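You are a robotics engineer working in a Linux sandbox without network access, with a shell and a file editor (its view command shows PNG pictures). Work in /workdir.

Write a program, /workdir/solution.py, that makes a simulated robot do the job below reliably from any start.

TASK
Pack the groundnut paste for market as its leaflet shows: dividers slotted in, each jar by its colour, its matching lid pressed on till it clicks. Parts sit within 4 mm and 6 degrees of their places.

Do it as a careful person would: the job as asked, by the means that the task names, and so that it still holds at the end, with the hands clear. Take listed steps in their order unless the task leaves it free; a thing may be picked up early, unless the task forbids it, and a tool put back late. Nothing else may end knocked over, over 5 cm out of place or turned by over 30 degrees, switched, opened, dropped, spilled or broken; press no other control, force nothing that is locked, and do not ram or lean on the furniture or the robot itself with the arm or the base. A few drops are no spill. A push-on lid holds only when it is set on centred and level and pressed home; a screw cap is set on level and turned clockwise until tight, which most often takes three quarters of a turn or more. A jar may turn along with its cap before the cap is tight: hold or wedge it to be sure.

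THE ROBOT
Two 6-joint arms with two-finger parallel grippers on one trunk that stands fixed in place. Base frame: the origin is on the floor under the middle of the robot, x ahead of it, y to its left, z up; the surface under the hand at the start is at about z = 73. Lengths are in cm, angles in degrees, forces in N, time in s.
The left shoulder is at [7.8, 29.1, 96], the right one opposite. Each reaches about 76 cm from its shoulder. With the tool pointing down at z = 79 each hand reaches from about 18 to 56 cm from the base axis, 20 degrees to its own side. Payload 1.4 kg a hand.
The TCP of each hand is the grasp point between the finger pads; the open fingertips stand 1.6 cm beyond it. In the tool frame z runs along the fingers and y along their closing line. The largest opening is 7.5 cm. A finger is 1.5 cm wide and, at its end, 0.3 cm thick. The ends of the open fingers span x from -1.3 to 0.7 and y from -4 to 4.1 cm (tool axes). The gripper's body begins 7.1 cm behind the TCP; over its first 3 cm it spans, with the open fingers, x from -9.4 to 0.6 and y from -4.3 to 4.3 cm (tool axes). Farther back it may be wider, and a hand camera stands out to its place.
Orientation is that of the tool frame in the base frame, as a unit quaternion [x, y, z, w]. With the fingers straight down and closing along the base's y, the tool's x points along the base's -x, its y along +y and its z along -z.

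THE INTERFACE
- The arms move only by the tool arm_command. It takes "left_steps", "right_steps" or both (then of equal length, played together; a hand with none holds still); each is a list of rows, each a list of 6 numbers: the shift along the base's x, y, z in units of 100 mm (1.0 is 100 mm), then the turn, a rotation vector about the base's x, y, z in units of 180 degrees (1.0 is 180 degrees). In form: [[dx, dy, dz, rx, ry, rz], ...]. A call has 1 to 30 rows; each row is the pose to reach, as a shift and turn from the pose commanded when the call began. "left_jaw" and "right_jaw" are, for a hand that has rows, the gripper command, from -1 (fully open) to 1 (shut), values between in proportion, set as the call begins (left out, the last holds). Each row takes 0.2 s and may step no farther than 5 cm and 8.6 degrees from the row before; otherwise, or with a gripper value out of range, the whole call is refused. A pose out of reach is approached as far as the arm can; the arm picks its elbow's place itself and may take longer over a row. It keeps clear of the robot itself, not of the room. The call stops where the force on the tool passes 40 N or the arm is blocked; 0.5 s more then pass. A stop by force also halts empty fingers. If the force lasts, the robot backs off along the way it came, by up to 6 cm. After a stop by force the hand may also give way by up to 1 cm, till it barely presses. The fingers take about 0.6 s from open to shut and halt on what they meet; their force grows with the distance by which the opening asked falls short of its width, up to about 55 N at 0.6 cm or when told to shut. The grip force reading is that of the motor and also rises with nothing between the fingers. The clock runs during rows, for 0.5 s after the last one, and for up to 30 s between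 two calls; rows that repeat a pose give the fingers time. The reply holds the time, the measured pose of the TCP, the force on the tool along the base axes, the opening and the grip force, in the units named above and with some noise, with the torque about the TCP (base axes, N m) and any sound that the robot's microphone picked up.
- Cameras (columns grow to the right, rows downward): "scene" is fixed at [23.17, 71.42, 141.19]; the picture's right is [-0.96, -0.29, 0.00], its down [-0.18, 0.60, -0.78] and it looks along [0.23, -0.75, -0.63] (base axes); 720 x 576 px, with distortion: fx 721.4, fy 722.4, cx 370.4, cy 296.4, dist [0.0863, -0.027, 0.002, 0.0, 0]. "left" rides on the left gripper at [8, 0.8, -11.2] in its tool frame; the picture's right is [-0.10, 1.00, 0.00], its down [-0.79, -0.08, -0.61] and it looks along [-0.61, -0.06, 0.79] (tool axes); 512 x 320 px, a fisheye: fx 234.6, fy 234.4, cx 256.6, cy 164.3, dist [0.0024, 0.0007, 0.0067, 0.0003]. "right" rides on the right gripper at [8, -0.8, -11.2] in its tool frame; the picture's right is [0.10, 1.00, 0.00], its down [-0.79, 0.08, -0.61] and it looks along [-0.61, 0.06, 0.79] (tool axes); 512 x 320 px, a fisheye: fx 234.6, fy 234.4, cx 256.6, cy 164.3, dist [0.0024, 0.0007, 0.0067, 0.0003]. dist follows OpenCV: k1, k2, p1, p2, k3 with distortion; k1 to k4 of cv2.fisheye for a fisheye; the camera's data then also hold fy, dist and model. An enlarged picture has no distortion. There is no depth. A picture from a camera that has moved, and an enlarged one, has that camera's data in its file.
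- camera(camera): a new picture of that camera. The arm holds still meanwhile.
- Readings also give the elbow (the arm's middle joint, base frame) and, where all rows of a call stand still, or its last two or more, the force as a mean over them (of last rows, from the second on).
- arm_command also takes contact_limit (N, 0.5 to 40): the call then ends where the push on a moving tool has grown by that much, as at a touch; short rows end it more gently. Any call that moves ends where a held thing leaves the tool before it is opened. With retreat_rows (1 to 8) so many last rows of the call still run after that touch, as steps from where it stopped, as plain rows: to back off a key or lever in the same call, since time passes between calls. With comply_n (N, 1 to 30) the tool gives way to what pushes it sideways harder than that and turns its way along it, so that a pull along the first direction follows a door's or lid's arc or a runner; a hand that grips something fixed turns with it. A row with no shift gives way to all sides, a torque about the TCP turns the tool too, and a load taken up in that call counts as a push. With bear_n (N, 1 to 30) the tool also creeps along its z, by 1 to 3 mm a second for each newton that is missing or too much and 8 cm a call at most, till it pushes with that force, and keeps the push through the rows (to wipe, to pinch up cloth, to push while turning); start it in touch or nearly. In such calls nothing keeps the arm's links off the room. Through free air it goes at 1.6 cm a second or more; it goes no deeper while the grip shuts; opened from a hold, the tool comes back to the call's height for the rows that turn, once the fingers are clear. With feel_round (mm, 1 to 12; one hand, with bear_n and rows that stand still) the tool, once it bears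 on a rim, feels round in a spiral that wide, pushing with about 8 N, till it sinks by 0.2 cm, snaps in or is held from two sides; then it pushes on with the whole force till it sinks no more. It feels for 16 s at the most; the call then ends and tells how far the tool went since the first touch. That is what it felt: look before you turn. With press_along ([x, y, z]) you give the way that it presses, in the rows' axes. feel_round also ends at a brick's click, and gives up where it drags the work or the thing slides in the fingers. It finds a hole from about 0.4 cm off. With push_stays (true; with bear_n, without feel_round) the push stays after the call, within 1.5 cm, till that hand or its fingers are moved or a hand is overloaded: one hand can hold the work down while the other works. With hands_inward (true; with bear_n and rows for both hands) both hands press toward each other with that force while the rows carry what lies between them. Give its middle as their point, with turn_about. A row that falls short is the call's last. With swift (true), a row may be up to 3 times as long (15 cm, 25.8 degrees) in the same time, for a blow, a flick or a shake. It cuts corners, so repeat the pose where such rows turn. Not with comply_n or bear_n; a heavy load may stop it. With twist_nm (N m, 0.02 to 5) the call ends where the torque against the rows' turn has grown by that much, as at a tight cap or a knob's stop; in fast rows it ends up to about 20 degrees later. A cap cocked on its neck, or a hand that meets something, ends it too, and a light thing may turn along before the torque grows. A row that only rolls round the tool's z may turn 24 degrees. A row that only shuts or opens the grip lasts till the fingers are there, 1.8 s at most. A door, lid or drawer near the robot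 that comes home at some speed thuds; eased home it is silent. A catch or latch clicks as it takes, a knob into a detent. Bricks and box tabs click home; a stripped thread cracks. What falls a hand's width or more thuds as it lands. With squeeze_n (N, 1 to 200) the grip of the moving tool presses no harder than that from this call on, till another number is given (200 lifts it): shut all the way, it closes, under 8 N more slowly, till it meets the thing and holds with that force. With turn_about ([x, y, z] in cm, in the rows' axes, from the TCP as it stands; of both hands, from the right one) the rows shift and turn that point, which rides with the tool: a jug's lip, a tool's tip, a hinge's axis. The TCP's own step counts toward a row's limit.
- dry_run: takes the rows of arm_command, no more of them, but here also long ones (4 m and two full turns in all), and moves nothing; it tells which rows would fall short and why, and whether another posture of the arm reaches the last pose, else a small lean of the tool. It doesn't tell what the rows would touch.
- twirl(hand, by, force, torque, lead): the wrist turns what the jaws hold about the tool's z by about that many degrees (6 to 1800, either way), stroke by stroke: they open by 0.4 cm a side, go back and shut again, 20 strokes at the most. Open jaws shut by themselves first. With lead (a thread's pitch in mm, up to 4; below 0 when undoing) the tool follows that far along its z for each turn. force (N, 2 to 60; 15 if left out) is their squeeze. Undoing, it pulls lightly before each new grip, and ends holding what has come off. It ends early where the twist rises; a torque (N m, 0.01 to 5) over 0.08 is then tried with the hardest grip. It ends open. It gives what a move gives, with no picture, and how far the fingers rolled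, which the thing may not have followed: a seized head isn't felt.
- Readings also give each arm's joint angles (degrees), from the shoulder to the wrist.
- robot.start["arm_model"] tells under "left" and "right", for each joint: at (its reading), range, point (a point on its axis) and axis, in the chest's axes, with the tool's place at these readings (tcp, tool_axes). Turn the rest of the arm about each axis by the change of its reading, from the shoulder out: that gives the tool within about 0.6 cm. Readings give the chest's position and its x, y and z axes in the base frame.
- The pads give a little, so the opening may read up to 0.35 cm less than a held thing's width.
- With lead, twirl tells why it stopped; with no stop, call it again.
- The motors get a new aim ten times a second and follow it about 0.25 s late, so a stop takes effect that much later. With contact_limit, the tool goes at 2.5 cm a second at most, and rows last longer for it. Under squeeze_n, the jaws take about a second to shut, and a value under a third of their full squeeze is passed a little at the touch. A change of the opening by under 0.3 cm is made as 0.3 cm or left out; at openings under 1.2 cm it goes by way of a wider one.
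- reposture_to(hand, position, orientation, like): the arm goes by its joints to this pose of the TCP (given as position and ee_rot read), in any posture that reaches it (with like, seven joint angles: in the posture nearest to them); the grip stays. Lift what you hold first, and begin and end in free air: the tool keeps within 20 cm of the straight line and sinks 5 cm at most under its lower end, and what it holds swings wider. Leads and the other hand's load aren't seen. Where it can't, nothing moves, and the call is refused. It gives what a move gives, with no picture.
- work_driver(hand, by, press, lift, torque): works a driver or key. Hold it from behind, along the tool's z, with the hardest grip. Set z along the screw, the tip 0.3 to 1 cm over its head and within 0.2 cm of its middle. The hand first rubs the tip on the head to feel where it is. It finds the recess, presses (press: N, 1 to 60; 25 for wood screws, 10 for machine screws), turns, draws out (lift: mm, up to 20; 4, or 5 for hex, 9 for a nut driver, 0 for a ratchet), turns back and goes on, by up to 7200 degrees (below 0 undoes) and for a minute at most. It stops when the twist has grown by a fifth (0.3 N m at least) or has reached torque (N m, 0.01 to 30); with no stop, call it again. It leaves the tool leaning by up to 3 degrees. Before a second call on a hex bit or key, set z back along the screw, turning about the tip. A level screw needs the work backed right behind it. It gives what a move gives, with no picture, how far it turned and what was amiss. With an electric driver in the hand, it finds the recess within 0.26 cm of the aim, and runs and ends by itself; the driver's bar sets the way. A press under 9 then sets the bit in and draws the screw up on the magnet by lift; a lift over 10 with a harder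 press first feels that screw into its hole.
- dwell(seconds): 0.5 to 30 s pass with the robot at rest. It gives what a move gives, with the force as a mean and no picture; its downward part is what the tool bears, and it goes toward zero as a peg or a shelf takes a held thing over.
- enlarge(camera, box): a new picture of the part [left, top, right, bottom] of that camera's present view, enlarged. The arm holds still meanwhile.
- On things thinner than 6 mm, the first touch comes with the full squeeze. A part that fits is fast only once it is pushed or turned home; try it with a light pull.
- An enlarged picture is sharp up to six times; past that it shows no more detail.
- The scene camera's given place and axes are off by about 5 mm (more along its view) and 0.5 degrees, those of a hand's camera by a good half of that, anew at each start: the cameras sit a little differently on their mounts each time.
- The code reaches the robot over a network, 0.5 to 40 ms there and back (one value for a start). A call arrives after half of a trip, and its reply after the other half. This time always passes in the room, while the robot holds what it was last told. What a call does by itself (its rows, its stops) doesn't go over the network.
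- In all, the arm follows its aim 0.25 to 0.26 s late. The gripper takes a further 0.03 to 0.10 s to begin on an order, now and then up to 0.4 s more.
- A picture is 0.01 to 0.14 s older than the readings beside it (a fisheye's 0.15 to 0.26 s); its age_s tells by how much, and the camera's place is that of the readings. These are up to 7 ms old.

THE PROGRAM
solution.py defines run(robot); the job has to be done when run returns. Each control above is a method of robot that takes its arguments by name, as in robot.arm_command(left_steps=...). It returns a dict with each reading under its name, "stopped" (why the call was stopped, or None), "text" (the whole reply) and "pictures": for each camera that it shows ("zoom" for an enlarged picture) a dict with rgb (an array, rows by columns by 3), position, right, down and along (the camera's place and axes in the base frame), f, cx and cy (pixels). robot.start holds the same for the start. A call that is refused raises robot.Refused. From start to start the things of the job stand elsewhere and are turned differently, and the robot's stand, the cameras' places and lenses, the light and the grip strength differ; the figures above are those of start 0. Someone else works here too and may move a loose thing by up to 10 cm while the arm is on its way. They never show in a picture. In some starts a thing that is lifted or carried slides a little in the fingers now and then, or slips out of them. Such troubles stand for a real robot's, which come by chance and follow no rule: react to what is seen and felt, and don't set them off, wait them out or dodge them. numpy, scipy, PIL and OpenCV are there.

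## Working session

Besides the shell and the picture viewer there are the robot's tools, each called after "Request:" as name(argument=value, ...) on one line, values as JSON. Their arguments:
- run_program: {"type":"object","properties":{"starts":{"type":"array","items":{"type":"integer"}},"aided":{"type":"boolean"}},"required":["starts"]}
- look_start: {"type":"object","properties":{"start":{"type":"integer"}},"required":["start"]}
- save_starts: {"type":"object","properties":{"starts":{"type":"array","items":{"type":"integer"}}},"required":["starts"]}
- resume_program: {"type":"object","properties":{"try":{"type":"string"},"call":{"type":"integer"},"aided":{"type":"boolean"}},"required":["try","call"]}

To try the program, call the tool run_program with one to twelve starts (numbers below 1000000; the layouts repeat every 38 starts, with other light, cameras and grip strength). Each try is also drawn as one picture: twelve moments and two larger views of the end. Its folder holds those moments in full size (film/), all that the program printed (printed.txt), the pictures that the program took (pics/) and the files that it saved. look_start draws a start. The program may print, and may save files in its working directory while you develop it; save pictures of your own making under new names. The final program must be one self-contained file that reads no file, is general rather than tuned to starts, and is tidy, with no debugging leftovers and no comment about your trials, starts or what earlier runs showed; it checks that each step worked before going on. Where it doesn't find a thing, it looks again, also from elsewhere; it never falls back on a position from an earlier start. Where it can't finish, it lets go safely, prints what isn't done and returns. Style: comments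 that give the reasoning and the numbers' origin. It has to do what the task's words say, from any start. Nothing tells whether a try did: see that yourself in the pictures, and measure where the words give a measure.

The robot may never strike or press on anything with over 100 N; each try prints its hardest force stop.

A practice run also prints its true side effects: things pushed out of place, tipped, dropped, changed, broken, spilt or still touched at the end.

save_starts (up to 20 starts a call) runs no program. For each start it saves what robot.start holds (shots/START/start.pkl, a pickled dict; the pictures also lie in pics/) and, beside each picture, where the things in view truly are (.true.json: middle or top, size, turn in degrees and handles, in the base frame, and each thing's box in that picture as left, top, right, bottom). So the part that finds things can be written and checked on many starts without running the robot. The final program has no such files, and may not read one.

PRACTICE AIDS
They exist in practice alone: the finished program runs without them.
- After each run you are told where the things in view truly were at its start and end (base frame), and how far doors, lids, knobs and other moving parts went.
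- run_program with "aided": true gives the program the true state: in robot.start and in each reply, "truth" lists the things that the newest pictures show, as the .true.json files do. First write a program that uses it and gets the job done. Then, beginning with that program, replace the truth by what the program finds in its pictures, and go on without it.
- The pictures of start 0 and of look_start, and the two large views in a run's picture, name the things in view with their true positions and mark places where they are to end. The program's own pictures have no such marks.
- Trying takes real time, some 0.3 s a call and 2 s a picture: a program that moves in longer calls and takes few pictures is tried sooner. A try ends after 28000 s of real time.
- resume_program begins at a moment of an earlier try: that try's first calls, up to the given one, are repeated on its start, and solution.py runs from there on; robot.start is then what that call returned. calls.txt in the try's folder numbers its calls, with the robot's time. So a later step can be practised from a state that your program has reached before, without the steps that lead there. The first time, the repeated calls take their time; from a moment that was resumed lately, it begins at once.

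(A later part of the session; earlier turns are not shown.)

```bash
cd /workdir/dev; cat src/50_world.py src/60_plan.py
```

```text
# ---------------------------------------------------------------------------
# The map of the bench, and the arms' errors
# ---------------------------------------------------------------------------

# The leaflet's steps: what goes in, and its seats in the crate's frame.
STEPS = [("long", None, [flat(0, 0, FLOOR)]), ("short", None, [flat(x, 0, FLOOR, 90) for x in (-CROSS_X, CROSS_X)])] + [
    (kind, colour, [flat(x, y, z) for x in (-CELL_X, 0, CELL_X)])
    for kind, z in (("jar", FLOOR), ("lid", FLOOR + LID_SEAT)) for colour, y in (("red", CELL_Y), ("yellow", -CELL_Y))]


class Thing:
    def __init__(self, kind, T, colour=None, carrier=None):
        self.colour = colour
        self.become(kind, T)
        self.carrier = carrier      # the rack or the crate that it stands in
        self.seat = None            # the place in the crate's frame that it has been packed into
        self.missing = False        # whether it has to be sought again
        self.fixes = 0              # how often its place has been corrected

    def become(self, kind, T):
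        self.kind, self.T, self.solids, self.hull = kind, T, SHAPES[kind](self.colour), HULLS[kind]
        self.height = max(solid.corners[:, 2].max() for solid in self.hull)

    def __str__(self):
        names = {"long": "long divider", "short": "short divider", "capped": "jar with its lid",
                 "fallen": "jar on its side", "inverted": "jar on its head"}
        return f"{self.colour or ''} {names.get(self.kind, self.kind)}".strip()


def upright(T):
    """The nearest pose that stands on the table."""
    return flat(*T[:2, 3], TABLE, yaw_of(T))


class Bench:
    """Knows where things are, and learns the arms' errors from every sight of the crate.

    A Kalman filter holds the joint offsets of both arms and the crate's x, y and yaw.
    """

    def __init__(self, robot):
        self.robot = robot
        self.arms = [Arm(robot, "left"), Arm(robot, "right")]
        self.state = np.zeros(15)
        self.cov = np.diag(np.square([1.0, 1.5, 1.5, 3.0, 2.0, 3.5] * 2 + [0.0] * 3))
        for i, arm in enumerate(self.arms):
            arm.offsets = self.state[6 * i:6 * i + 6]
        self.crate, self.things = None, []
        self.home = None                # where the crate stood at first
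        self.zone = np.zeros((0, 2))    # where the job's things stood at first
        self.failures = []              # the tool poses of grasps that went wrong
        self.blanks = []                # the places at which a thing was looked for in vain

    def all(self, kind, colour=None):
        return [thing for thing in self.things if thing.kind == kind and colour in (None, thing.colour)]

    def loose(self, kind, colour=None):
        return [thing for thing in self.all(kind, colour) if thing.seat is None]

    def packed(self):
        return [thing for thing in self.things if thing.seat is not None and thing.carrier]

    def open_seats(self, kind, seats):
        taken = [thing.seat for thing in self.packed() if thing.kind == kind]
        taken += [thing.seat @ pose(LID_SEAT * UP) for thing in self.all("capped") if kind == "lid"]
        return [seat for seat in seats if all(gap(seat, other)[0] > 1 for other in taken)]

    def family(self, thing):
        """A thing and all that stands in it."""
        return [thing] + [other for other in self.things if other.carrier is thing]

    def bodies(self, *but):
        return [(thing.T, thing.solids) for thing in self.things if thing not in but] + [(np.eye(4), [SLAB_MASK])]

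    def move(self, thing, T):
        motion = T @ inv(thing.T)
        for member in self.family(thing):
            member.T = motion @ member.T

    @contextlib.contextmanager
    def imagine(self, thing, T):
        """Has a thing stand elsewhere on the map for a while."""
        before = thing.T
        self.move(thing, T)
        try:
            yield
        finally:
            self.move(thing, before)

    @contextlib.contextmanager
    def only(self, things):
        """Has the map hold just these things for a while."""
        before, self.things = self.things, things
        try:
            yield
        finally:
            self.things = before

    def put_crate(self, T):
        self.move(self.crate, T)
        self.state[12:] = T[0, 3], T[1, 3], yaw_of(T)

    def loosen_crate(self, shift, angle):
        """The crate may have moved by so much."""
        self.cov[12:, 12:] += np.diag(np.square([shift, shift, angle]))

    def sight_crate(self, view, arm, hiding=()):
        """Fits the crate, updates the filter and the view, and leaves the crate as this view shows it."""
        arm.place(view)
        self.move(self.crate, flat(*self.state[12:14], TABLE, self.state[14]))
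        pivot, first, q = self.crate.T[:3, 3] + RIM * UP, 6 * self.arms.index(arm), view.joints + arm.offsets
        # The twist by which each number of the state would move the crate in the view.
        H = np.zeros((6, 15))
        H[[3, 4, 2], [12, 13, 14]] = 1
        for j, e in enumerate(np.eye(6)):
            M = forward(arm.side, q + 0.01 * e) @ inv(forward(arm.side, q))
            H[:, first + j] = -np.r_[rotvec(M[:3, :3]), apply(M, pivot) - pivot] / 0.01
        # Three cases: the joints' usual play, which no offset explains; more play; a crate that has moved.
        covs, roots = [], []
        for play, shift, angle in ((0.15, 0.05, 0.1), (0.45, 0.2, 0.5), (0.2, 2.0, 6.0)):
            covs.append(self.cov + np.diag(np.square([0.0] * 12 + [shift, shift, angle])))
            roots.append(np.linalg.cholesky(H @ covs[-1] @ H.T + np.diag(np.square([2.5 * play] * 3 + [play] * 3))))
        # Jars hide most of the walls from a low camera, but not the dividers, which sit to within 1 mm.
        frame = [self.crate] + [thing for thing in self.packed() if thing.kind not in ROUND]
        others = self.bodies(*frame) + list(hiding)
        fit, case = best_fit([view], [(thing.T, thing.solids) for thing in frame], others, pivot, roots, 0.62)
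        note(f"crate{case}", fit)
        # Shifted by a whole cell the crate still scores up to 0.6, so a big change needs a clear fit.
        # A flat view of a full crate shows few edges, which can only confirm that it has stayed.
        if fit.score < (0.43, 0.52, 0.62)[case] or fit.count < (12 if case == 0 and fit.score > 0.5 else 25):
            raise Lost(self.crate)
        seen = inv(view.T) @ fit.motion @ self.crate.T
        gain = covs[case] @ H.T @ inv(roots[case]).T
        self.state += gain @ fit.z
        self.cov = covs[case] - gain @ (np.eye(6) - fit.cov) @ gain.T
        # The offsets change a little with posture and load.
        self.cov[first:first + 6, first:first + 6] += np.eye(6) * 0.05 ** 2
        arm.place(view)
        self.move(self.crate, view.T @ seen)

    def sight(self, views, thing, shift, lean=0.4, lift=0.15):
        """Finds a standing thing again that is known to within about `shift`."""
        family, yaw = self.family(thing), 0 if thing.kind in ROUND else 3
        spreads = [spread([lean, lean, yaw * size], [size, size, lift + size / 5]) for size in (shift, 2 * shift + 0.2)]
        fit, wide = best_fit(views, [(member.T, member.solids) for member in family], self.bodies(*family),
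                          thing.T[:3, 3] + UP, spreads, 0.62)
        note(str(thing), fit)
        # A jar's brown edges hardly show on the table, and in the crate half of them lie in the dark.
        least = 0.2 if thing.seat is not None else 0.3 if thing.kind in ("jar", *UPSET) else 0.45
        # A wide search may settle on a neighbour, so it has to do better, and must not end at a twin's place.
        found = fit.motion @ thing.T
        nearest = min([thing] + self.all(thing.kind, thing.colour), key=lambda twin: gap(twin.T, found)[0])
        if fit.score < least + 0.12 * wide * (shift > 0.5) or fit.count < 12 or nearest is not thing:
            raise Lost(thing)
        self.move(thing, found)

    def sight_held(self, view, arm):
        """Follows how the held thing sits in the fingers. Gives how well this view shows it there."""
        if arm.held.kind not in LENGTH:
            return fit_grip(arm, [view.carried(arm.tool, self.bodies(arm.held))], [SNUG, (0.5, 5)])
        # A divider is seen edge on, and edges behind it can pass for its ends. So only small
        # changes are sought, and they have to show before three backgrounds.
        arm.views = arm.views[-2:] + [view.carried(arm.tool, [])]
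        fit_grip(arm, arm.views, [SNUG])
        return grip_fit(arm, arm.views[-1:], *SNUG).score


# How far a thing usually slides and turns in the fingers from one look to the next.
SNUG = (0.08, 1.0)


def grip_fit(arm, views, slide, pitch):
    """Fits the held thing to views in the tool's frame.

    It can slide along the pads and turn about the pinch; the pads keep it from leaning toward either of them.
    """
    thing, across, up = arm.held, np.array([0.0, 1.0, 0.0]), arm.grip[:3, 2]
    # A divider may be lighter or darker than what lies behind it, so its colour is left open.
    solids, swing = (divider_shape(LENGTH[thing.kind], "table"), 0.2) if thing.kind in LENGTH else (thing.solids, 0)
    axes = np.kron(np.eye(2), np.c_[np.cross(across, up), across, up])
    return Fit(views, [(arm.grip, solids)], [], np.array(PINCH), axes @ spread([0, pitch, swing], [slide, 0.06, slide]))


def fit_grip(arm, views, plays):
    """Takes over the narrowest of these fits, unless a wider one is clearly better. Gives its score."""
    fits = [grip_fit(arm, views, *play) for play in plays]
    fit = max(fits, key=lambda fit: fit.score - 0.04 * fits.index(fit))
    note("held " + str(arm.held), fit, fits)
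    arm.grip = fit.motion @ arm.grip
    arm.held.T = arm.tool @ arm.grip
    return fit.score


# ---------------------------------------------------------------------------
# Choosing grasps
# ---------------------------------------------------------------------------

# Per kind: the height of the fingertips over its foot, its width there, and the
# openings to take it and to let it go in the crate.
TIP, WIDTH, TAKE, LEAVE = ({kind: numbers[i] for kind, numbers in {
    "long": (1.6, BOARD, 3.6, 1.8),
    "short": (1.6, BOARD, 3.6, 1.8),
    "jar": (3.9, 2 * JAR_R, FULL_OPENING, 6.1),
    "inverted": (3.9, 2 * JAR_R, FULL_OPENING, FULL_OPENING),
    "fallen": (1.4, 2 * JAR_R, FULL_OPENING, FULL_OPENING),
    "lid": (0.45, 2 * LID_R, FULL_OPENING, 6.2),
    "capped": (LID_SEAT + 0.45, 2 * LID_R, 6.6, 6.2),
    "wall": (2.4, WALL + LINER, 3.0, 2.2),
}.items()} for i in range(4))
# Where along a divider it may be taken; a short one has the long one under its middle.
# For a fallen jar this is how far to one side: beside a wall, a finger may roll it into the middle.
ALONG = {"long": (0.0, -5.0, -7.0), "short": (-2.6,), "fallen": (0.0, -0.7, 0.7, -1.4, 1.4, -1.9, 1.9)}
# A lean adds reach, but lowers the camera behind the fingers toward the table. Leaning back keeps it off the slab.
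TILTS = (-22, -12, -3, 5, 12, 19, 26, 32, 37, 41, 45, 49, 53, 57, 61, 65)
# To turn a jar by a right angle, the hand has to lean far one way and then the other.
TURNING_TILTS = (-44, -36, -28, -20, -12, 20, 28, 36, 44, 52)
RELAY_COST = 1.4


def hand_points(opening):
    """Balls that cover a hand, in tool axes: centres and radii. The first 72 are the fingers."""
    levels = np.array([(1.55, -0.4, 0.25), (0.6, -1.3, 0.45), (-0.35, -2.2, 0.6), (-1.3, -3.1, 0.8),
                       (-3.3, -5.6, 1.6), (-5.3, -8.0, 2.4)])
    balls = [(x, s * (opening / 2 + y), z, 0.1 if z > -2 else 0.4) for s in (-1, 1) for z, back, thick in levels
             for x in (0.65, (0.65 + back) / 2, back) for y in (0, thick)]
    half = max(3.7, opening / 2 + 2.0)
    balls += [(x, y, z, 0.6) for x in (0.9, -4.2, -9.4) for y in np.linspace(-half, half, 5) for z in (-6.4, -10)]
    balls += [(4, 0, -11.5, 1.2), (8.2, -0.8, -11.5, 2.0), (8.2, 0.8, -11.5, 2.0), (-4.4, 0, -15, 4.0)]
    return np.array(balls)[:, :3], np.array(balls)[:, 3]


def fingertip(R):
    """The lowest point of shut fingers whose axes are R, in those axes."""
    points = hand_points(0)[0][:72]
    heights = points @ R[2]
    return points[heights < heights.min() + 0.01].mean(0)


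def distance(points, things):
    """How far each point lies from the nearest of the things."""
    gaps = np.full(len(points), np.inf)
    for thing in things:
        local = apply(inv(thing.T), points)
        for solid in thing.hull:
            gaps = np.minimum(gaps, solid.distance(local))
    return gaps


def berth(points, radii):
    """The least gap between these balls and the robot's slab or its shoulders."""
    slab = (points[:, ::2] - (SLAB_X, SLAB_Z)).max(1)
    shoulders = norm(abs(points[:, :2]) - shoulder(1)[:2], axis=1) - SHOULDER_R
    return (np.minimum(slab, shoulders) - radii).min()


def room(points, radii, things):
    """The least gap between these balls and the things, the table or the robot."""
    return min((np.minimum(distance(points, things), points[:, 2] - TABLE) - radii).min(), berth(points, radii))


def trespass(bench, points, radii, y):
    """How far these balls stand out sideways beyond where the job's things are, and a thing at y.

    The neighbours' things, which the map lacks, stand as little as 4.5 cm beyond the outermost.
    """
    sides = np.r_[bench.zone[:, 1], y]
    return max(0, (points[:, 1] + radii).max() - sides.max() - 4, sides.min() - 4 - (points[:, 1] - radii).min())


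def blind(arm, tool, T):
    """Whether the slab hides a thing at T from the camera of a hand at this pose."""
    eye = (tool @ arm.mount)[:3, 3]
    return SLAB_MASK.hit(eye, unit(T[None, :3, 3] + UP - eye))[0][0] < np.inf


class Hold:
    """How a hand has a thing at one place. A carry keeps the arm, the lean and the place along a divider."""

    def __init__(self, kind, key, heading):
        self.kind, self.key, self.heading, self.cost = kind, key, heading, np.inf
        self.arm, self.tilt, self.along = key

    def tool(self, T):
        """The tool's pose for the thing standing at T."""
        heading = self.heading
        if self.kind not in ROUND:
            heading += (yaw_of(T) - heading + 45) % 90 - 45
        # A lying jar is pinched on the hand's side of its middle, where the hand will be above it once it stands.
        if self.kind == "fallen":
            R, back = attitude(heading, self.tilt), 1.1 * np.sign(self.tilt) * abs(cos(heading - yaw_of(T)))
            return pose(apply(T, UP * (JAR_R - 0.3)) + turn(2, heading) @ (-back, self.along, 0) - R @ PINCH, R)
        # The pinch lies 0.8 cm beyond the TCP, and the fingertips' corner is their lowest point.
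        spot = apply(T, UP * TIP[self.kind]) + UP * (1.55 * cos(self.tilt) + 0.65 * sin(abs(self.tilt)))
        return pose(spot + toward(heading) * (self.along - 0.8 * sin(self.tilt)), attitude(heading, self.tilt))

    def rights(self, T):
        """Whether it can stand a fallen jar on its bottom, for which the fingers have to lean toward that end."""
        return cos(self.heading - yaw_of(T)) * np.sign(self.tilt) < -0.7


def best_holds(bench, thing, T, opening, keys=None):
    """For each arm, lean and place along the thing, the cheapest hold of it at T."""
    points, radii = hand_points(opening)
    # A thing may have been seen a few millimetres too low.
    T = raised(T, max(0, TABLE - T[2, 3]))
    others = [other for other in bench.things if other is not thing and norm(other.T[:2, 3] - T[:2, 3]) < 45]
    itself, best = Thing(thing.kind, T, thing.colour), {}
    tilts = TURNING_TILTS if thing.kind in UPSET else TILTS
    for key in itertools.product(bench.arms, tilts, ALONG.get(thing.kind, (0.0,))) if keys is None else keys:
        arm, tilt, along = key
        outward = bearing(T[:3, 3] - shoulder(arm.side))
        # A fallen jar is short enough to be taken by its ends, too.
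        headings = (outward + np.arange(-90, 91, 10) if thing.kind in ROUND
                    else yaw_of(T) + np.arange(0, 360, 90 if thing.kind == "fallen" and not along else 180))
        ranked = []
        for heading in headings:
            hold = Hold(thing.kind, key, heading)
            tool = hold.tool(T)
            slack = min(arm.slack(tool), arm.slack(raised(tool, 7)))
            if slack > 0:
                # From a lean of 28 degrees on, the camera looks too flat to judge distance well.
                strain = abs(tilt - 15) / 25 + max(0, tilt - 28) / 10 + abs(along) / 15
                if thing.kind in UPSET:
                    # The more the hand leans, the less the jar does when it is let go.
                    strain = abs(abs(tilt) - 40) / 20 + abs(along) + 3 * (thing.kind == "fallen" and not hold.rights(T))
                ranked.append((strain + abs(wrap(heading - outward)) / 120 + max(0, 15 - slack) / 6, hold, tool))
        for strain, hold, tool in sorted(ranked, key=lambda entry: entry[0]):
            if key in best and strain >= best[key].cost:
                break
            placed = apply(tool, points)
            free = min(room(placed[:72], radii[:72], others) + 0.3, room(placed[72:], radii[72:], others + [itself]))
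            failed = sum(norm(apply(other, points) - placed, axis=1).max() < 5 for other in bench.failures)
            # The robot shuns its own body by its readings, which may be 2 cm off.
            hold.cost = (strain + 3 * max(0, 0.6 - free) + max(0, 2 - berth(placed, radii))
                         + 0.6 * trespass(bench, placed, radii, T[1, 3]) + 1.5 * (blind(arm, tool, T) + failed))
            if free > 0.1 and (key not in best or hold.cost < best[key].cost):
                best[key] = hold
    return best


def easiest(holds):
    return min(holds.values(), key=lambda hold: hold.cost)


def cheapest(takes, leaves):
    """The best carry between two places, as (cost, hold to take, hold to leave)."""
    pairs = [(takes[key].cost + leaves[key].cost, takes[key], leaves[key]) for key in takes if key in leaves]
    return min(pairs, key=lambda pair: pair[0], default=(np.inf, None, None))


def free_spots(bench, thing):
    """Places among the job's things with room to set a jar or lid down, the handiest for both arms first."""
    points, fence = GROUND[::4, ::4].reshape(-1, 3), ConvexHull(bench.zone).equations
    points = points[((points[:, :2] @ fence[:, :2].T + fence[:, 2]).max(1) < 0)
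                    & (distance(points + UP, [other for other in bench.things if other is not thing]) > JAR_R + 2.2)]
    while len(points):
        spot = points[norm(points[:, :2] - (42, 0), axis=1).argmin()]
        points = points[norm(points - spot, axis=1) > 5]
        yield flat(*spot)


def relay(bench, thing, takes, leaves=None):
    """The best spot on the table at which to change the hold: (cost, hold to take, hold to leave, spot).

    With no seat to go on to, the spot has to suit a time when the crate is full.
    """
    ways = [(np.inf, None, None, None)]
    with bench.only(bench.things + ([] if leaves else [Thing("load", bench.crate.T)])):
        for spot in itertools.islice(free_spots(bench, thing), 14):
            halfway = best_holds(bench, thing, spot, FULL_OPENING)
            cost, first, second = cheapest(takes, halfway)
            if first:
                # Setting down on the bare table needs little care.
                cost -= 0.7 * second.cost
                ways.append((cost + (cheapest(halfway, leaves)[0] if leaves else easiest(halfway).cost), first, second, spot))
            if sum(way[0] < np.inf for way in ways) == 4:
                break
    return min(ways, key=lambda way: way[0])


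def route(bench, thing, takes, leaves):
    """The best next carry toward a seat: (hold to take, hold to leave, spot on the table or None for the seat)."""
    cost, first, second = cheapest(takes, leaves)
    if thing.kind in ROUND and leaves and cost > easiest(takes).cost + easiest(leaves).cost + RELAY_COST + 0.5:
        detour, *way = relay(bench, thing, takes, leaves)
        if detour + RELAY_COST < cost:
            return way
    if not first:
        raise Trouble(f"no hold of the {thing} reaches its place")
    return first, second, None
```

```bash
cd /workdir/dev; cat src/80_skills.py
```

```text
# ---------------------------------------------------------------------------
# Taking and setting down
# ---------------------------------------------------------------------------

# Dividers get the full squeeze in any case; 35 N holds a jar and does not dent a lid.
SQUEEZE, FULL_SQUEEZE = 35, 200
TOP = RIM - FLOOR       # the crate's rim over its floor
NOTCH = 1.6             # a short divider whose notch misses the long one's stands this high
NECK = JAR_H - LID_SEAT  # a lid that misses the jar's neck lies this high


class Jammed(Trouble):
    """The held thing must not be lifted, as the crate would come along."""


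def holds(arm, kind):
    """Whether the fingers are shut on such a thing; the pads give by up to 0.35 cm."""
    return any(abs(arm.opening - width + 0.1) < 0.35 for width in [WIDTH[kind]] + [JAR_H] * (kind == "fallen"))


def grip(bench, thing, hold):
    """Brings the fingers round a standing thing, looking again at each stage, and shuts them."""
    arm, over = hold.arm, thing.height - TIP[thing.kind]

    def look(target, shift):
        if blind(arm, arm.tool, thing.T):
            return None
        view = arm.look()
        # What stands in the crate has been measured from above, which a flat view could only spoil.
        if thing.carrier is bench.crate:
            bench.sight_crate(view, arm)
        else:
            bench.sight([view], target, shift)
        return view

    call_up(bench, arm)
    above = raised(hold.tool(thing.T), over + 4)
    # Where the slab would hide it from the hand, it is measured from before the slab's edge.
    if blind(arm, hold.tool(thing.T), thing.T):
        above = shifted(above, (max(0, SLAB_X + 2 - (above @ arm.mount)[0, 3]), 0, max(0, CRUISE - lowest(arm, above))))
    travel(arm, above, opening=TAKE[thing.kind])
    view = look(thing.carrier or thing, 1.0)
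    # The map is a centimetre or two off, too much to thread the fingers between things.
    for other in bench.things:
        if view and other is not thing and other.kind in ROUND and not other.carrier and gap(other.T, thing.T)[0] < 14:
            with contextlib.suppress(Lost):
                bench.sight([view], other, 0.8)
    hold = best_holds(bench, thing, thing.T, TAKE[thing.kind], [hold.key]).get(hold.key)
    if not hold:
        raise Trouble(f"the {thing} needs another hold")
    # It counts as failed until the fingers are shut on the thing, so that a new try takes another hold.
    bench.failures.append(hold.tool(thing.T))
    above = raised(hold.tool(thing.T), over + 4)
    shift, angle = gap(arm.aim, above)
    if shift > 3 or angle > 15:
        travel(arm, above)
    arm.ease(raised(hold.tool(thing.T), over + 0.9), pace=0.8, fade=12)
    look(thing, 0.3)
    for _ in range(3):
        arm.ease(hold.tool(thing.T), free=False)
        # The fingers now hide much of it; should it really be gone, they will close on nothing.
        with contextlib.suppress(Lost):
            look(thing, 0.2)
        miss = hold.tool(thing.T)[:3, 3] - arm.tool[:3, 3]
        note("take miss", miss)
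        if norm(miss[:2]) < 0.35 and abs(miss[2]) < 0.35:
            break
        arm.unsure += 0.5
        arm.ease(raised(hold.tool(thing.T), 1.2), fade=12)
    else:
        arm.ease(hold.tool(thing.T), free=False)
    arm.jaws(0, rows=7, squeeze_n=FULL_SQUEEZE if thing.kind in LENGTH else SQUEEZE)
    note("grip", arm.opening)
    if not holds(arm, thing.kind):
        raise Lost(thing, f"the fingers closed to {arm.opening} cm on the {thing}")
    bench.failures.pop()
    # The pads centre the thing between them and set it square to themselves.
    found = inv(arm.tool) @ thing.T
    up, across = unit(found[:3, 2] * [1, 0, 1]), np.array([0.0, 1.0, 0.0])
    square = np.c_[np.cross(across, up), across, up]
    arm.held, arm.hold = thing, hold
    arm.grip = pose(found[:3, 3] * [1, 0, 1], square @ quarter_turns(square.T @ found[:3, :3]))
    thing.carrier, arm.views = None, []
    arm.unsure += 1


def take(bench, thing, hold):
    arm, slotted = hold.arm, thing.carrier is bench.crate and thing.kind not in ROUND
    grip(bench, thing, hold)
    if slotted:
        draw_out(Setting(bench, arm.hold, inv(bench.crate.T) @ raised(upright(thing.T), FLOOR)))
    else:
        arm.ease(raised(arm.tool, 2.2), fade=8)
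    bench.sight_held(arm.look(), arm)


def let_go(arm, opening):
    """Opens the fingers and draws them up clear of the thing."""
    thing = arm.held
    arm.jaws(opening)
    arm.held = None
    arm.ease(raised(arm.tool, thing.height - TIP[thing.kind] + 1.2), pace=0.6, fade=4, free=False)


def tool_for(hold, T):
    """The tool's pose that puts the held thing at T, however it has come to sit in the fingers."""
    held = hold.arm.grip
    turned = T[:3, :3].T @ hold.tool(T)[:3, :3] @ held[:3, :3]
    if hold.kind in ROUND:
        return T @ pose(R=righting(turned[:, 2]) @ turned) @ inv(held)
    return T @ pose(R=quarter_turns(turned)) @ inv(held)


def misfit(thing, T):
    """Where the two ends of a thing's foot lie from their places, in the frame of its place T."""
    ends = np.outer([-0.5, 0.5], [LENGTH.get(thing.kind, 0), 0, 0])
    found = apply(inv(T) @ thing.T, ends)
    return found[np.argsort(found[:, 0])] - ends


def set_down(bench, hold, spot):
    """Stands the held thing on the table."""
    arm, thing = hold.arm, hold.arm.held
    travel(arm, tool_for(hold, raised(spot, 2.5)))
    bench.sight_held(arm.look(), arm)
    arm.ease(tool_for(hold, raised(spot, 1.0)), fade=12)
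    # The table's height is known to about 4 mm, and the soft arm only leans on it.
    arm.ease(tool_for(hold, raised(spot, -0.5)), pace=0.15, fade=6, free=False)
    thing.T, thing.seat = upright(arm.tool @ arm.grip), None
    let_go(arm, TAKE[thing.kind])


def look_from_side(bench, arm):
    """Has the other hand look how a divider that hangs over the crate has turned in the fingers."""
    helper, = (other for other in bench.arms if other is not arm)
    middle, working, ways = arm.held.T[:3, 3], limbs(arm.side, arm.tool), []
    for spot in itertools.product(range(22, 53, 5), helper.side * np.arange(16, 37, 4), [ALOFT]):
        heading, far = bearing(middle - spot), norm((middle - spot)[:2])
        # At this lean the crate shows under the fingers. Each arm is about 8 cm thick.
        goal = pose(spot, attitude(heading, 22))
        if helper.slack(goal) > 5 and norm(limbs(helper.side, goal)[:, None] - working, axis=-1).min() > 16:
            ways.append((abs(sin(heading - yaw_of(arm.held.T))) - abs(far - 20) / 40, goal))
    if not ways:
        return
    # The two arms' errors differ, so the crate links their pictures.
    in_crate = inv(bench.crate.T) @ arm.tool
    with contextlib.suppress(Trouble):
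        travel(helper, max(ways, key=lambda way: way[0])[1], opening=FULL_OPENING)
        view = helper.look(wide=True)
        bench.sight_crate(view, helper, hand_mask(arm.tool, arm.opening))
        tool = bench.crate.T @ in_crate
        fit_grip(arm, [view.carried(tool, hand_mask(tool, arm.opening))], [SNUG, (0.3, 4), (0.8, 10)])
        # That link is good to 3 mm only, and across its line of sight the own camera knows better.
        fit_grip(arm, arm.views[-1:], [(0.08, 0.4), (0.25, 0.4)])
        arm.views = []
    park(helper)


def level(bench, hold):
    """Turns a divider back in the fingers, by standing it on a wall of the crate with a loosened grip."""
    arm, thing, inward = hold.arm, hold.arm.held, WIDTH["wall"] / 2
    walls = [flat(0, s * (CRATE_Y - inward), RIM) if thing.kind == "long" else flat(s * (CRATE_X - inward), 0, RIM, 90)
             for s in (-1, 1)]
    tool = max((hold.tool(bench.crate.T @ wall) for wall in walls), key=arm.slack)
    touch = TABLE + RIM - lowest(arm, tool)
    travel(arm, raised(tool, touch + 3))
    arm.ease(raised(tool, touch + 1), fade=12)
    # 8 N still hold its weight, but let it turn under a push of 4 N.
    arm.jaws(0, squeeze_n=8)
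    arm.bear([(raised(tool, (touch + 1) * max(0, 1 - i / 14)), 4 * min(1, i / 18)) for i in range(26)], np.array(PINCH))
    arm.jaws(0, rows=7, squeeze_n=FULL_SQUEEZE)
    turning = rotvec(righting((arm.tool @ arm.grip)[:3, 2])) @ arm.tool[:3, :3] * [0, 1, 0]
    arm.grip, arm.views = twist(np.r_[turning, 0, 0, 0], np.array(PINCH)) @ arm.grip, []
    arm.ease(raised(tool, 2), fade=4, free=False)
    note("LEVEL", turning, arm.opening)


class Setting:
    """Steers the held thing to its seat in the crate, or onto the jar under that seat."""

    def __init__(self, bench, hold, seat, jar=None):
        self.bench, self.hold, self.seat, self.jar = bench, hold, seat, jar
        self.arm, self.thing = hold.arm, hold.arm.held
        self.planned = bench.crate.T
        # Whether a divider may have turned in the fingers, which spoils its fit; 0.68 is the usual score.
        self.doubt, self.clearest = False, 0.68

    @property
    def place(self):
        if self.jar:
            return pose(apply(self.jar.T, LID_SEAT * UP), self.bench.crate.T[:3, :3])
        return self.bench.crate.T @ self.seat

    @property
    def misfit(self):
        return misfit(self.thing, self.place)

    @property
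    def height(self):
        return self.misfit[:, 2].mean()

    def depths(self):
        """Aims for one try after another; the camera judges least well along its line of sight."""
        ahead = toward(self.hold.heading - yaw_of(self.place))[:2]
        return [depth * ahead for depth in (0, -0.2, 0.2, 0, -0.35, 0.35)]

    def tool(self, height, aside=(0, 0)):
        return tool_for(self.hold, self.place @ pose((*aside, height)))

    def look(self, pushed=False):
        arm = self.arm
        if pushed:
            self.bench.loosen_crate(0.15, 0.5)
        view = arm.look()
        if not holds(arm, self.thing.kind):
            raise Lost(self.thing)
        self.bench.sight_crate(view, arm)
        shift, angle = gap(self.planned, self.bench.crate.T)
        if not pushed and (shift > 3 or angle > 10):
            raise Trouble(f"the crate has moved by {shift:.0f} cm and {angle:.0f} degrees")
        # In the crate, other edges pass for the held thing's; only a lid stays in plain sight.
        if pushed and self.thing.kind != "lid":
            arm.views = []
        else:
            score = self.bench.sight_held(view, arm)
            self.doubt |= self.thing.kind in LENGTH and score < 0.72 * self.clearest
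            if self.height < TOP + 1.5:
                self.clearest = max(self.clearest, score)
        # From lower down the lid hides the jar's mouth.
        if self.jar and self.height > NECK + 2:
            with contextlib.suppress(Lost):
                self.bench.sight([view], self.jar, 0.08, lean=0, lift=0)
        note("   misfit", self.misfit.ravel(), round(tilt_of(inv(self.place) @ self.thing.T), 1))

    def arrive(self, height):
        """The first careful move shows how the arm sags here, so it must end 2 cm clear of everything."""
        for last in (False, False, True):
            travel(self.arm, self.tool(max(height + 1.5, CRUISE - self.place[2, 3])))
            self.look()
            if last or not self.doubt:
                break
            look_from_side(self.bench, self.arm)
            # The wrist can make up for a few degrees; more would cost reach, and room for the fingers.
            self.doubt, self.clearest = gap(self.tool(0), self.hold.tool(self.place))[1] > 5, 0
            if self.doubt:
                level(self.bench, self.hold)
        self.doubt = False
        self.arm.unsure += 1
        self.lower(height, pace=0.8, fade=14)

    def hover(self, height, aside=(0, 0), within=0.3):
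        for _ in range(4):
            if self.doubt:
                self.arrive(height + 1.6)
            self.lower(height, aside, fade=14)
            if not self.doubt and abs(self.misfit[:, :2] - aside).max() < within:
                return

    def lower(self, height, aside=(0, 0), free=True, **options):
        self.arm.ease(self.tool(height, aside), free=free, **options)
        self.look(pushed=not free)

    def bear(self, steps, swing=1.0):
        """Rows through (height, sideways shift, downward force)."""
        self.arm.bear([(self.tool(height, aside), force) for height, aside, force in steps], self.arm.grip[:3, 3], swing)

    def enter(self, mouth, aside):
        """Comes down on an opening at this height; aiming 1 cm too low makes a push of about 2.5 N."""
        self.hover(mouth + 0.9, aside)
        self.bear([(height, aside, 0) for height in np.r_[np.linspace(mouth + 0.7, mouth - 1, 20), [mouth - 1] * 4]])
        self.look(pushed=True)
        return self.height < mouth - 0.5

    def stir(self, mouth, radius):
        """Feels round for an opening that has been missed."""
        heights = np.linspace(max(self.height, mouth), mouth - 1.2, 8).tolist() + [mouth - 1.2] * 20
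        self.bear([(height, radius * sin(180 * i / 27) * toward(40 * i)[:2], 0) for i, height in enumerate(heights)])
        self.look(pushed=True)
        return self.height < mouth - 0.5

    def finish(self):
        """Lets go, and notes how the thing stands; its step ends with a closer check."""
        thing, crate = self.thing, self.bench.crate
        thing.carrier, thing.seat = crate, self.seat
        let_go(self.arm, LEAVE[thing.kind])
        view = self.arm.look()
        self.bench.sight_crate(view, self.arm)
        if thing.kind in ROUND:
            with contextlib.suppress(Lost):
                self.bench.sight([view], thing, 0.2, lean=0.5)
        else:
            thing.T = crate.T @ self.seat
        note("DONE", thing, misfit(thing, crate.T @ self.seat).ravel(), self.arm.reply["clock"])


def draw_out(setting):
    """Lifts a divider off or out of its slots. A jammed one would lift the crate, so it has to follow freely."""
    arm, first, low = setting.arm, setting.height, setting.arm.tool
    for height in np.arange(first, TOP - 1, 1.2) + 1.2:
        arm.ease(setting.tool(height), pace=0.2, fade=4, free=False)
        # Friction makes a far-stretched arm lag too, so only a picture can tell.
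        try:
            setting.look(pushed=True)
            follows = setting.height - first > (arm.tool - low)[2, 3] - 0.7
        except Lost as lost:
            if lost.thing is setting.thing:
                raise
            follows = False
        if not follows:
            arm.ease(low, pace=0.2, fade=4, free=False)
            raise Jammed(f"the {setting.thing} is jammed")
    arm.ease(setting.tool(TOP + 1.4), pace=0.2, fade=4, free=False)


def push_down(setting, aside):
    """Lowers a divider that has entered its slots, and tells whether it got to the floor.

    It is aimed just 1.7 cm lower at a time, as a hard push on one end would turn it in
    the fingers. Halfway down, a short one's notch has to meet the long one's.
    """
    aim = TOP - 1
    while setting.height > 1:
        before, goal = setting.height, max(setting.height - 1.7, -0.1)
        setting.bear([(height, aside, 0) for height in np.r_[np.linspace(aim, goal, 12), [goal] * 6]])
        setting.look(pushed=True)
        aim = goal
        if setting.height > max(1, before - 0.7):
            at_notch = setting.thing.kind == "short" and abs(setting.height - NOTCH) < 0.5
            if not (at_notch and any(setting.stir(NOTCH, radius) for radius in (0.3, 0.5))):
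                return False
    if setting.height > 0.25:
        setting.bear([(-0.1, aside, force) for force in np.interp(range(18), (0, 9, 13, 17), (0, 3, 3, 0.3))])
    return True


def slot_in(setting):
    """A divider has 1 mm of play, about as much as the arm's scatter, so it may take some tries.

    Sliding it about on the rim would only drag the light crate along: after a miss it is
    lifted, and aimed a little away from where it landed and from the end that stood higher.
    """
    setting.arrive(TOP + 2.5)
    aside = np.zeros(2)
    for tries in range(1, 21):
        if not setting.enter(TOP, aside):
            ends = setting.misfit
            aside = 0.6 * aside - 0.25 * ends[:, :2].mean(0) + (np.clip(0.25 * (ends[0, 2] - ends[1, 2]), -0.07, 0.07), 0)
        elif push_down(setting, aside):
            return setting.finish()
        draw_out(setting)
        # Each miss may turn it by a degree or more, which its own camera hardly shows.
        setting.doubt |= tries % 3 == 2
    raise Trouble(f"the {setting.thing} does not enter its slots")


def stand_in(setting):
    """A jar has 3 mm of play each way in its cell."""
    setting.arrive(7.0)
    if not any(setting.enter(TOP, aside) for aside in setting.depths()):
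        raise Trouble(f"the {setting.thing} does not enter its cell")
    # Where it has got in, it is free to go on straight down.
    aside = np.clip(setting.misfit[0, :2] / 2, -0.15, 0.15)
    for force in (0, 2):
        setting.bear([(height, aside, force) for height in np.r_[np.linspace(setting.height, -0.3, 20), [-0.3] * 4]])
        setting.look(pushed=True)
        if setting.height < 0.35:
            break
    if setting.height > 0.8:
        raise Trouble(f"the {setting.thing} sticks {setting.height:.1f} cm over its place")
    setting.finish()


def centre(setting):
    """Lifts the held jar a little and stands it down again, until it stands in the middle of its cell."""
    aside = np.zeros(2)
    setting.look(pushed=True)
    for attempt in range(4):
        if norm(setting.misfit[0, :2]) < 0.15:
            break
        if attempt:
            aside = np.clip(aside - 0.5 * setting.misfit[0, :2], -0.25, 0.25)
        setting.arm.ease(setting.tool(0.9, aside), fade=8, free=False)
        setting.lower(-0.2, aside, fade=12, free=False)
    setting.finish()


def press_home(bench, hold, lid):
    """Presses ever harder until the lid snaps, with shut fingertips on its middle; between the pads it would slide and cock."""
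    arm, snaps, R = hold.arm, hold.arm.snaps, hold.tool(lid.T)[:3, :3]
    tip = fingertip(R)
    tool = pose(apply(lid.T, LID_H * UP) - R @ tip, R)
    arm.jaws(0, rows=5, squeeze_n=20)
    for force in (20, 27, 33, 39):
        arm.ease(raised(tool, 0.8), fade=12)
        # Each press rises and falls within one call, or it would count as blocked.
        with contextlib.suppress(Stopped):
            arm.bear([(raised(tool, height), 0) for height in (0.5, 0.2, 0)]
                     + [(tool, force * share) for share in np.interp(range(25), (0, 10, 14, 23), (0, 1, 1, 0))], tip, swing=0.6)
        note("press", force, arm.reply[arm.name + "_wrist_force"], (arm.tool - tool)[:3, 3])
        if arm.snaps > snaps:
            break
    arm.ease(raised(tool, 3), fade=4, free=False)
    arm.jaws(FULL_OPENING)


def cap(setting):
    """Sets the lid on and presses it home; from then on jar and lid are one thing."""
    bench, arm, jar, lid, snaps = setting.bench, setting.arm, setting.jar, setting.thing, setting.arm.snaps
    try:
        for aside in setting.depths():
            setting.arrive(NECK + 3.0)
            if setting.enter(NECK, aside) or setting.stir(NECK, 0.6):
                break
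            arm.ease(setting.tool(NECK + 1.5), fade=4, free=False)
        else:
            raise Trouble(f"the {lid} does not go on its jar")
        lid.carrier = bench.crate
        let_go(arm, LEAVE["lid"])
        if arm.snaps == snaps:
            view = arm.look()
            bench.sight_crate(view, arm)
            # Where a lid hardly shows against its jar's label, it is taken to lie where it was let go.
            with contextlib.suppress(Lost):
                bench.sight([view], lid, 0.2, lean=1.5)
            note("lid", misfit(lid, setting.place)[0], tilt_of(lid.T))
            press_home(bench, setting.hold, lid)
    finally:
        if arm.snaps > snaps:
            capped = Thing("capped", jar.T, jar.colour, bench.crate)
            capped.seat = jar.seat
            bench.things = [thing for thing in bench.things if thing not in (jar, lid)] + [capped]
    if arm.snaps == snaps:
        raise Lost(lid, f"the {lid} does not snap")
    bench.loosen_crate(0.3, 1.0)
    bench.sight_crate(arm.look(), arm)
    note("DONE", lid, arm.reply["clock"])
```

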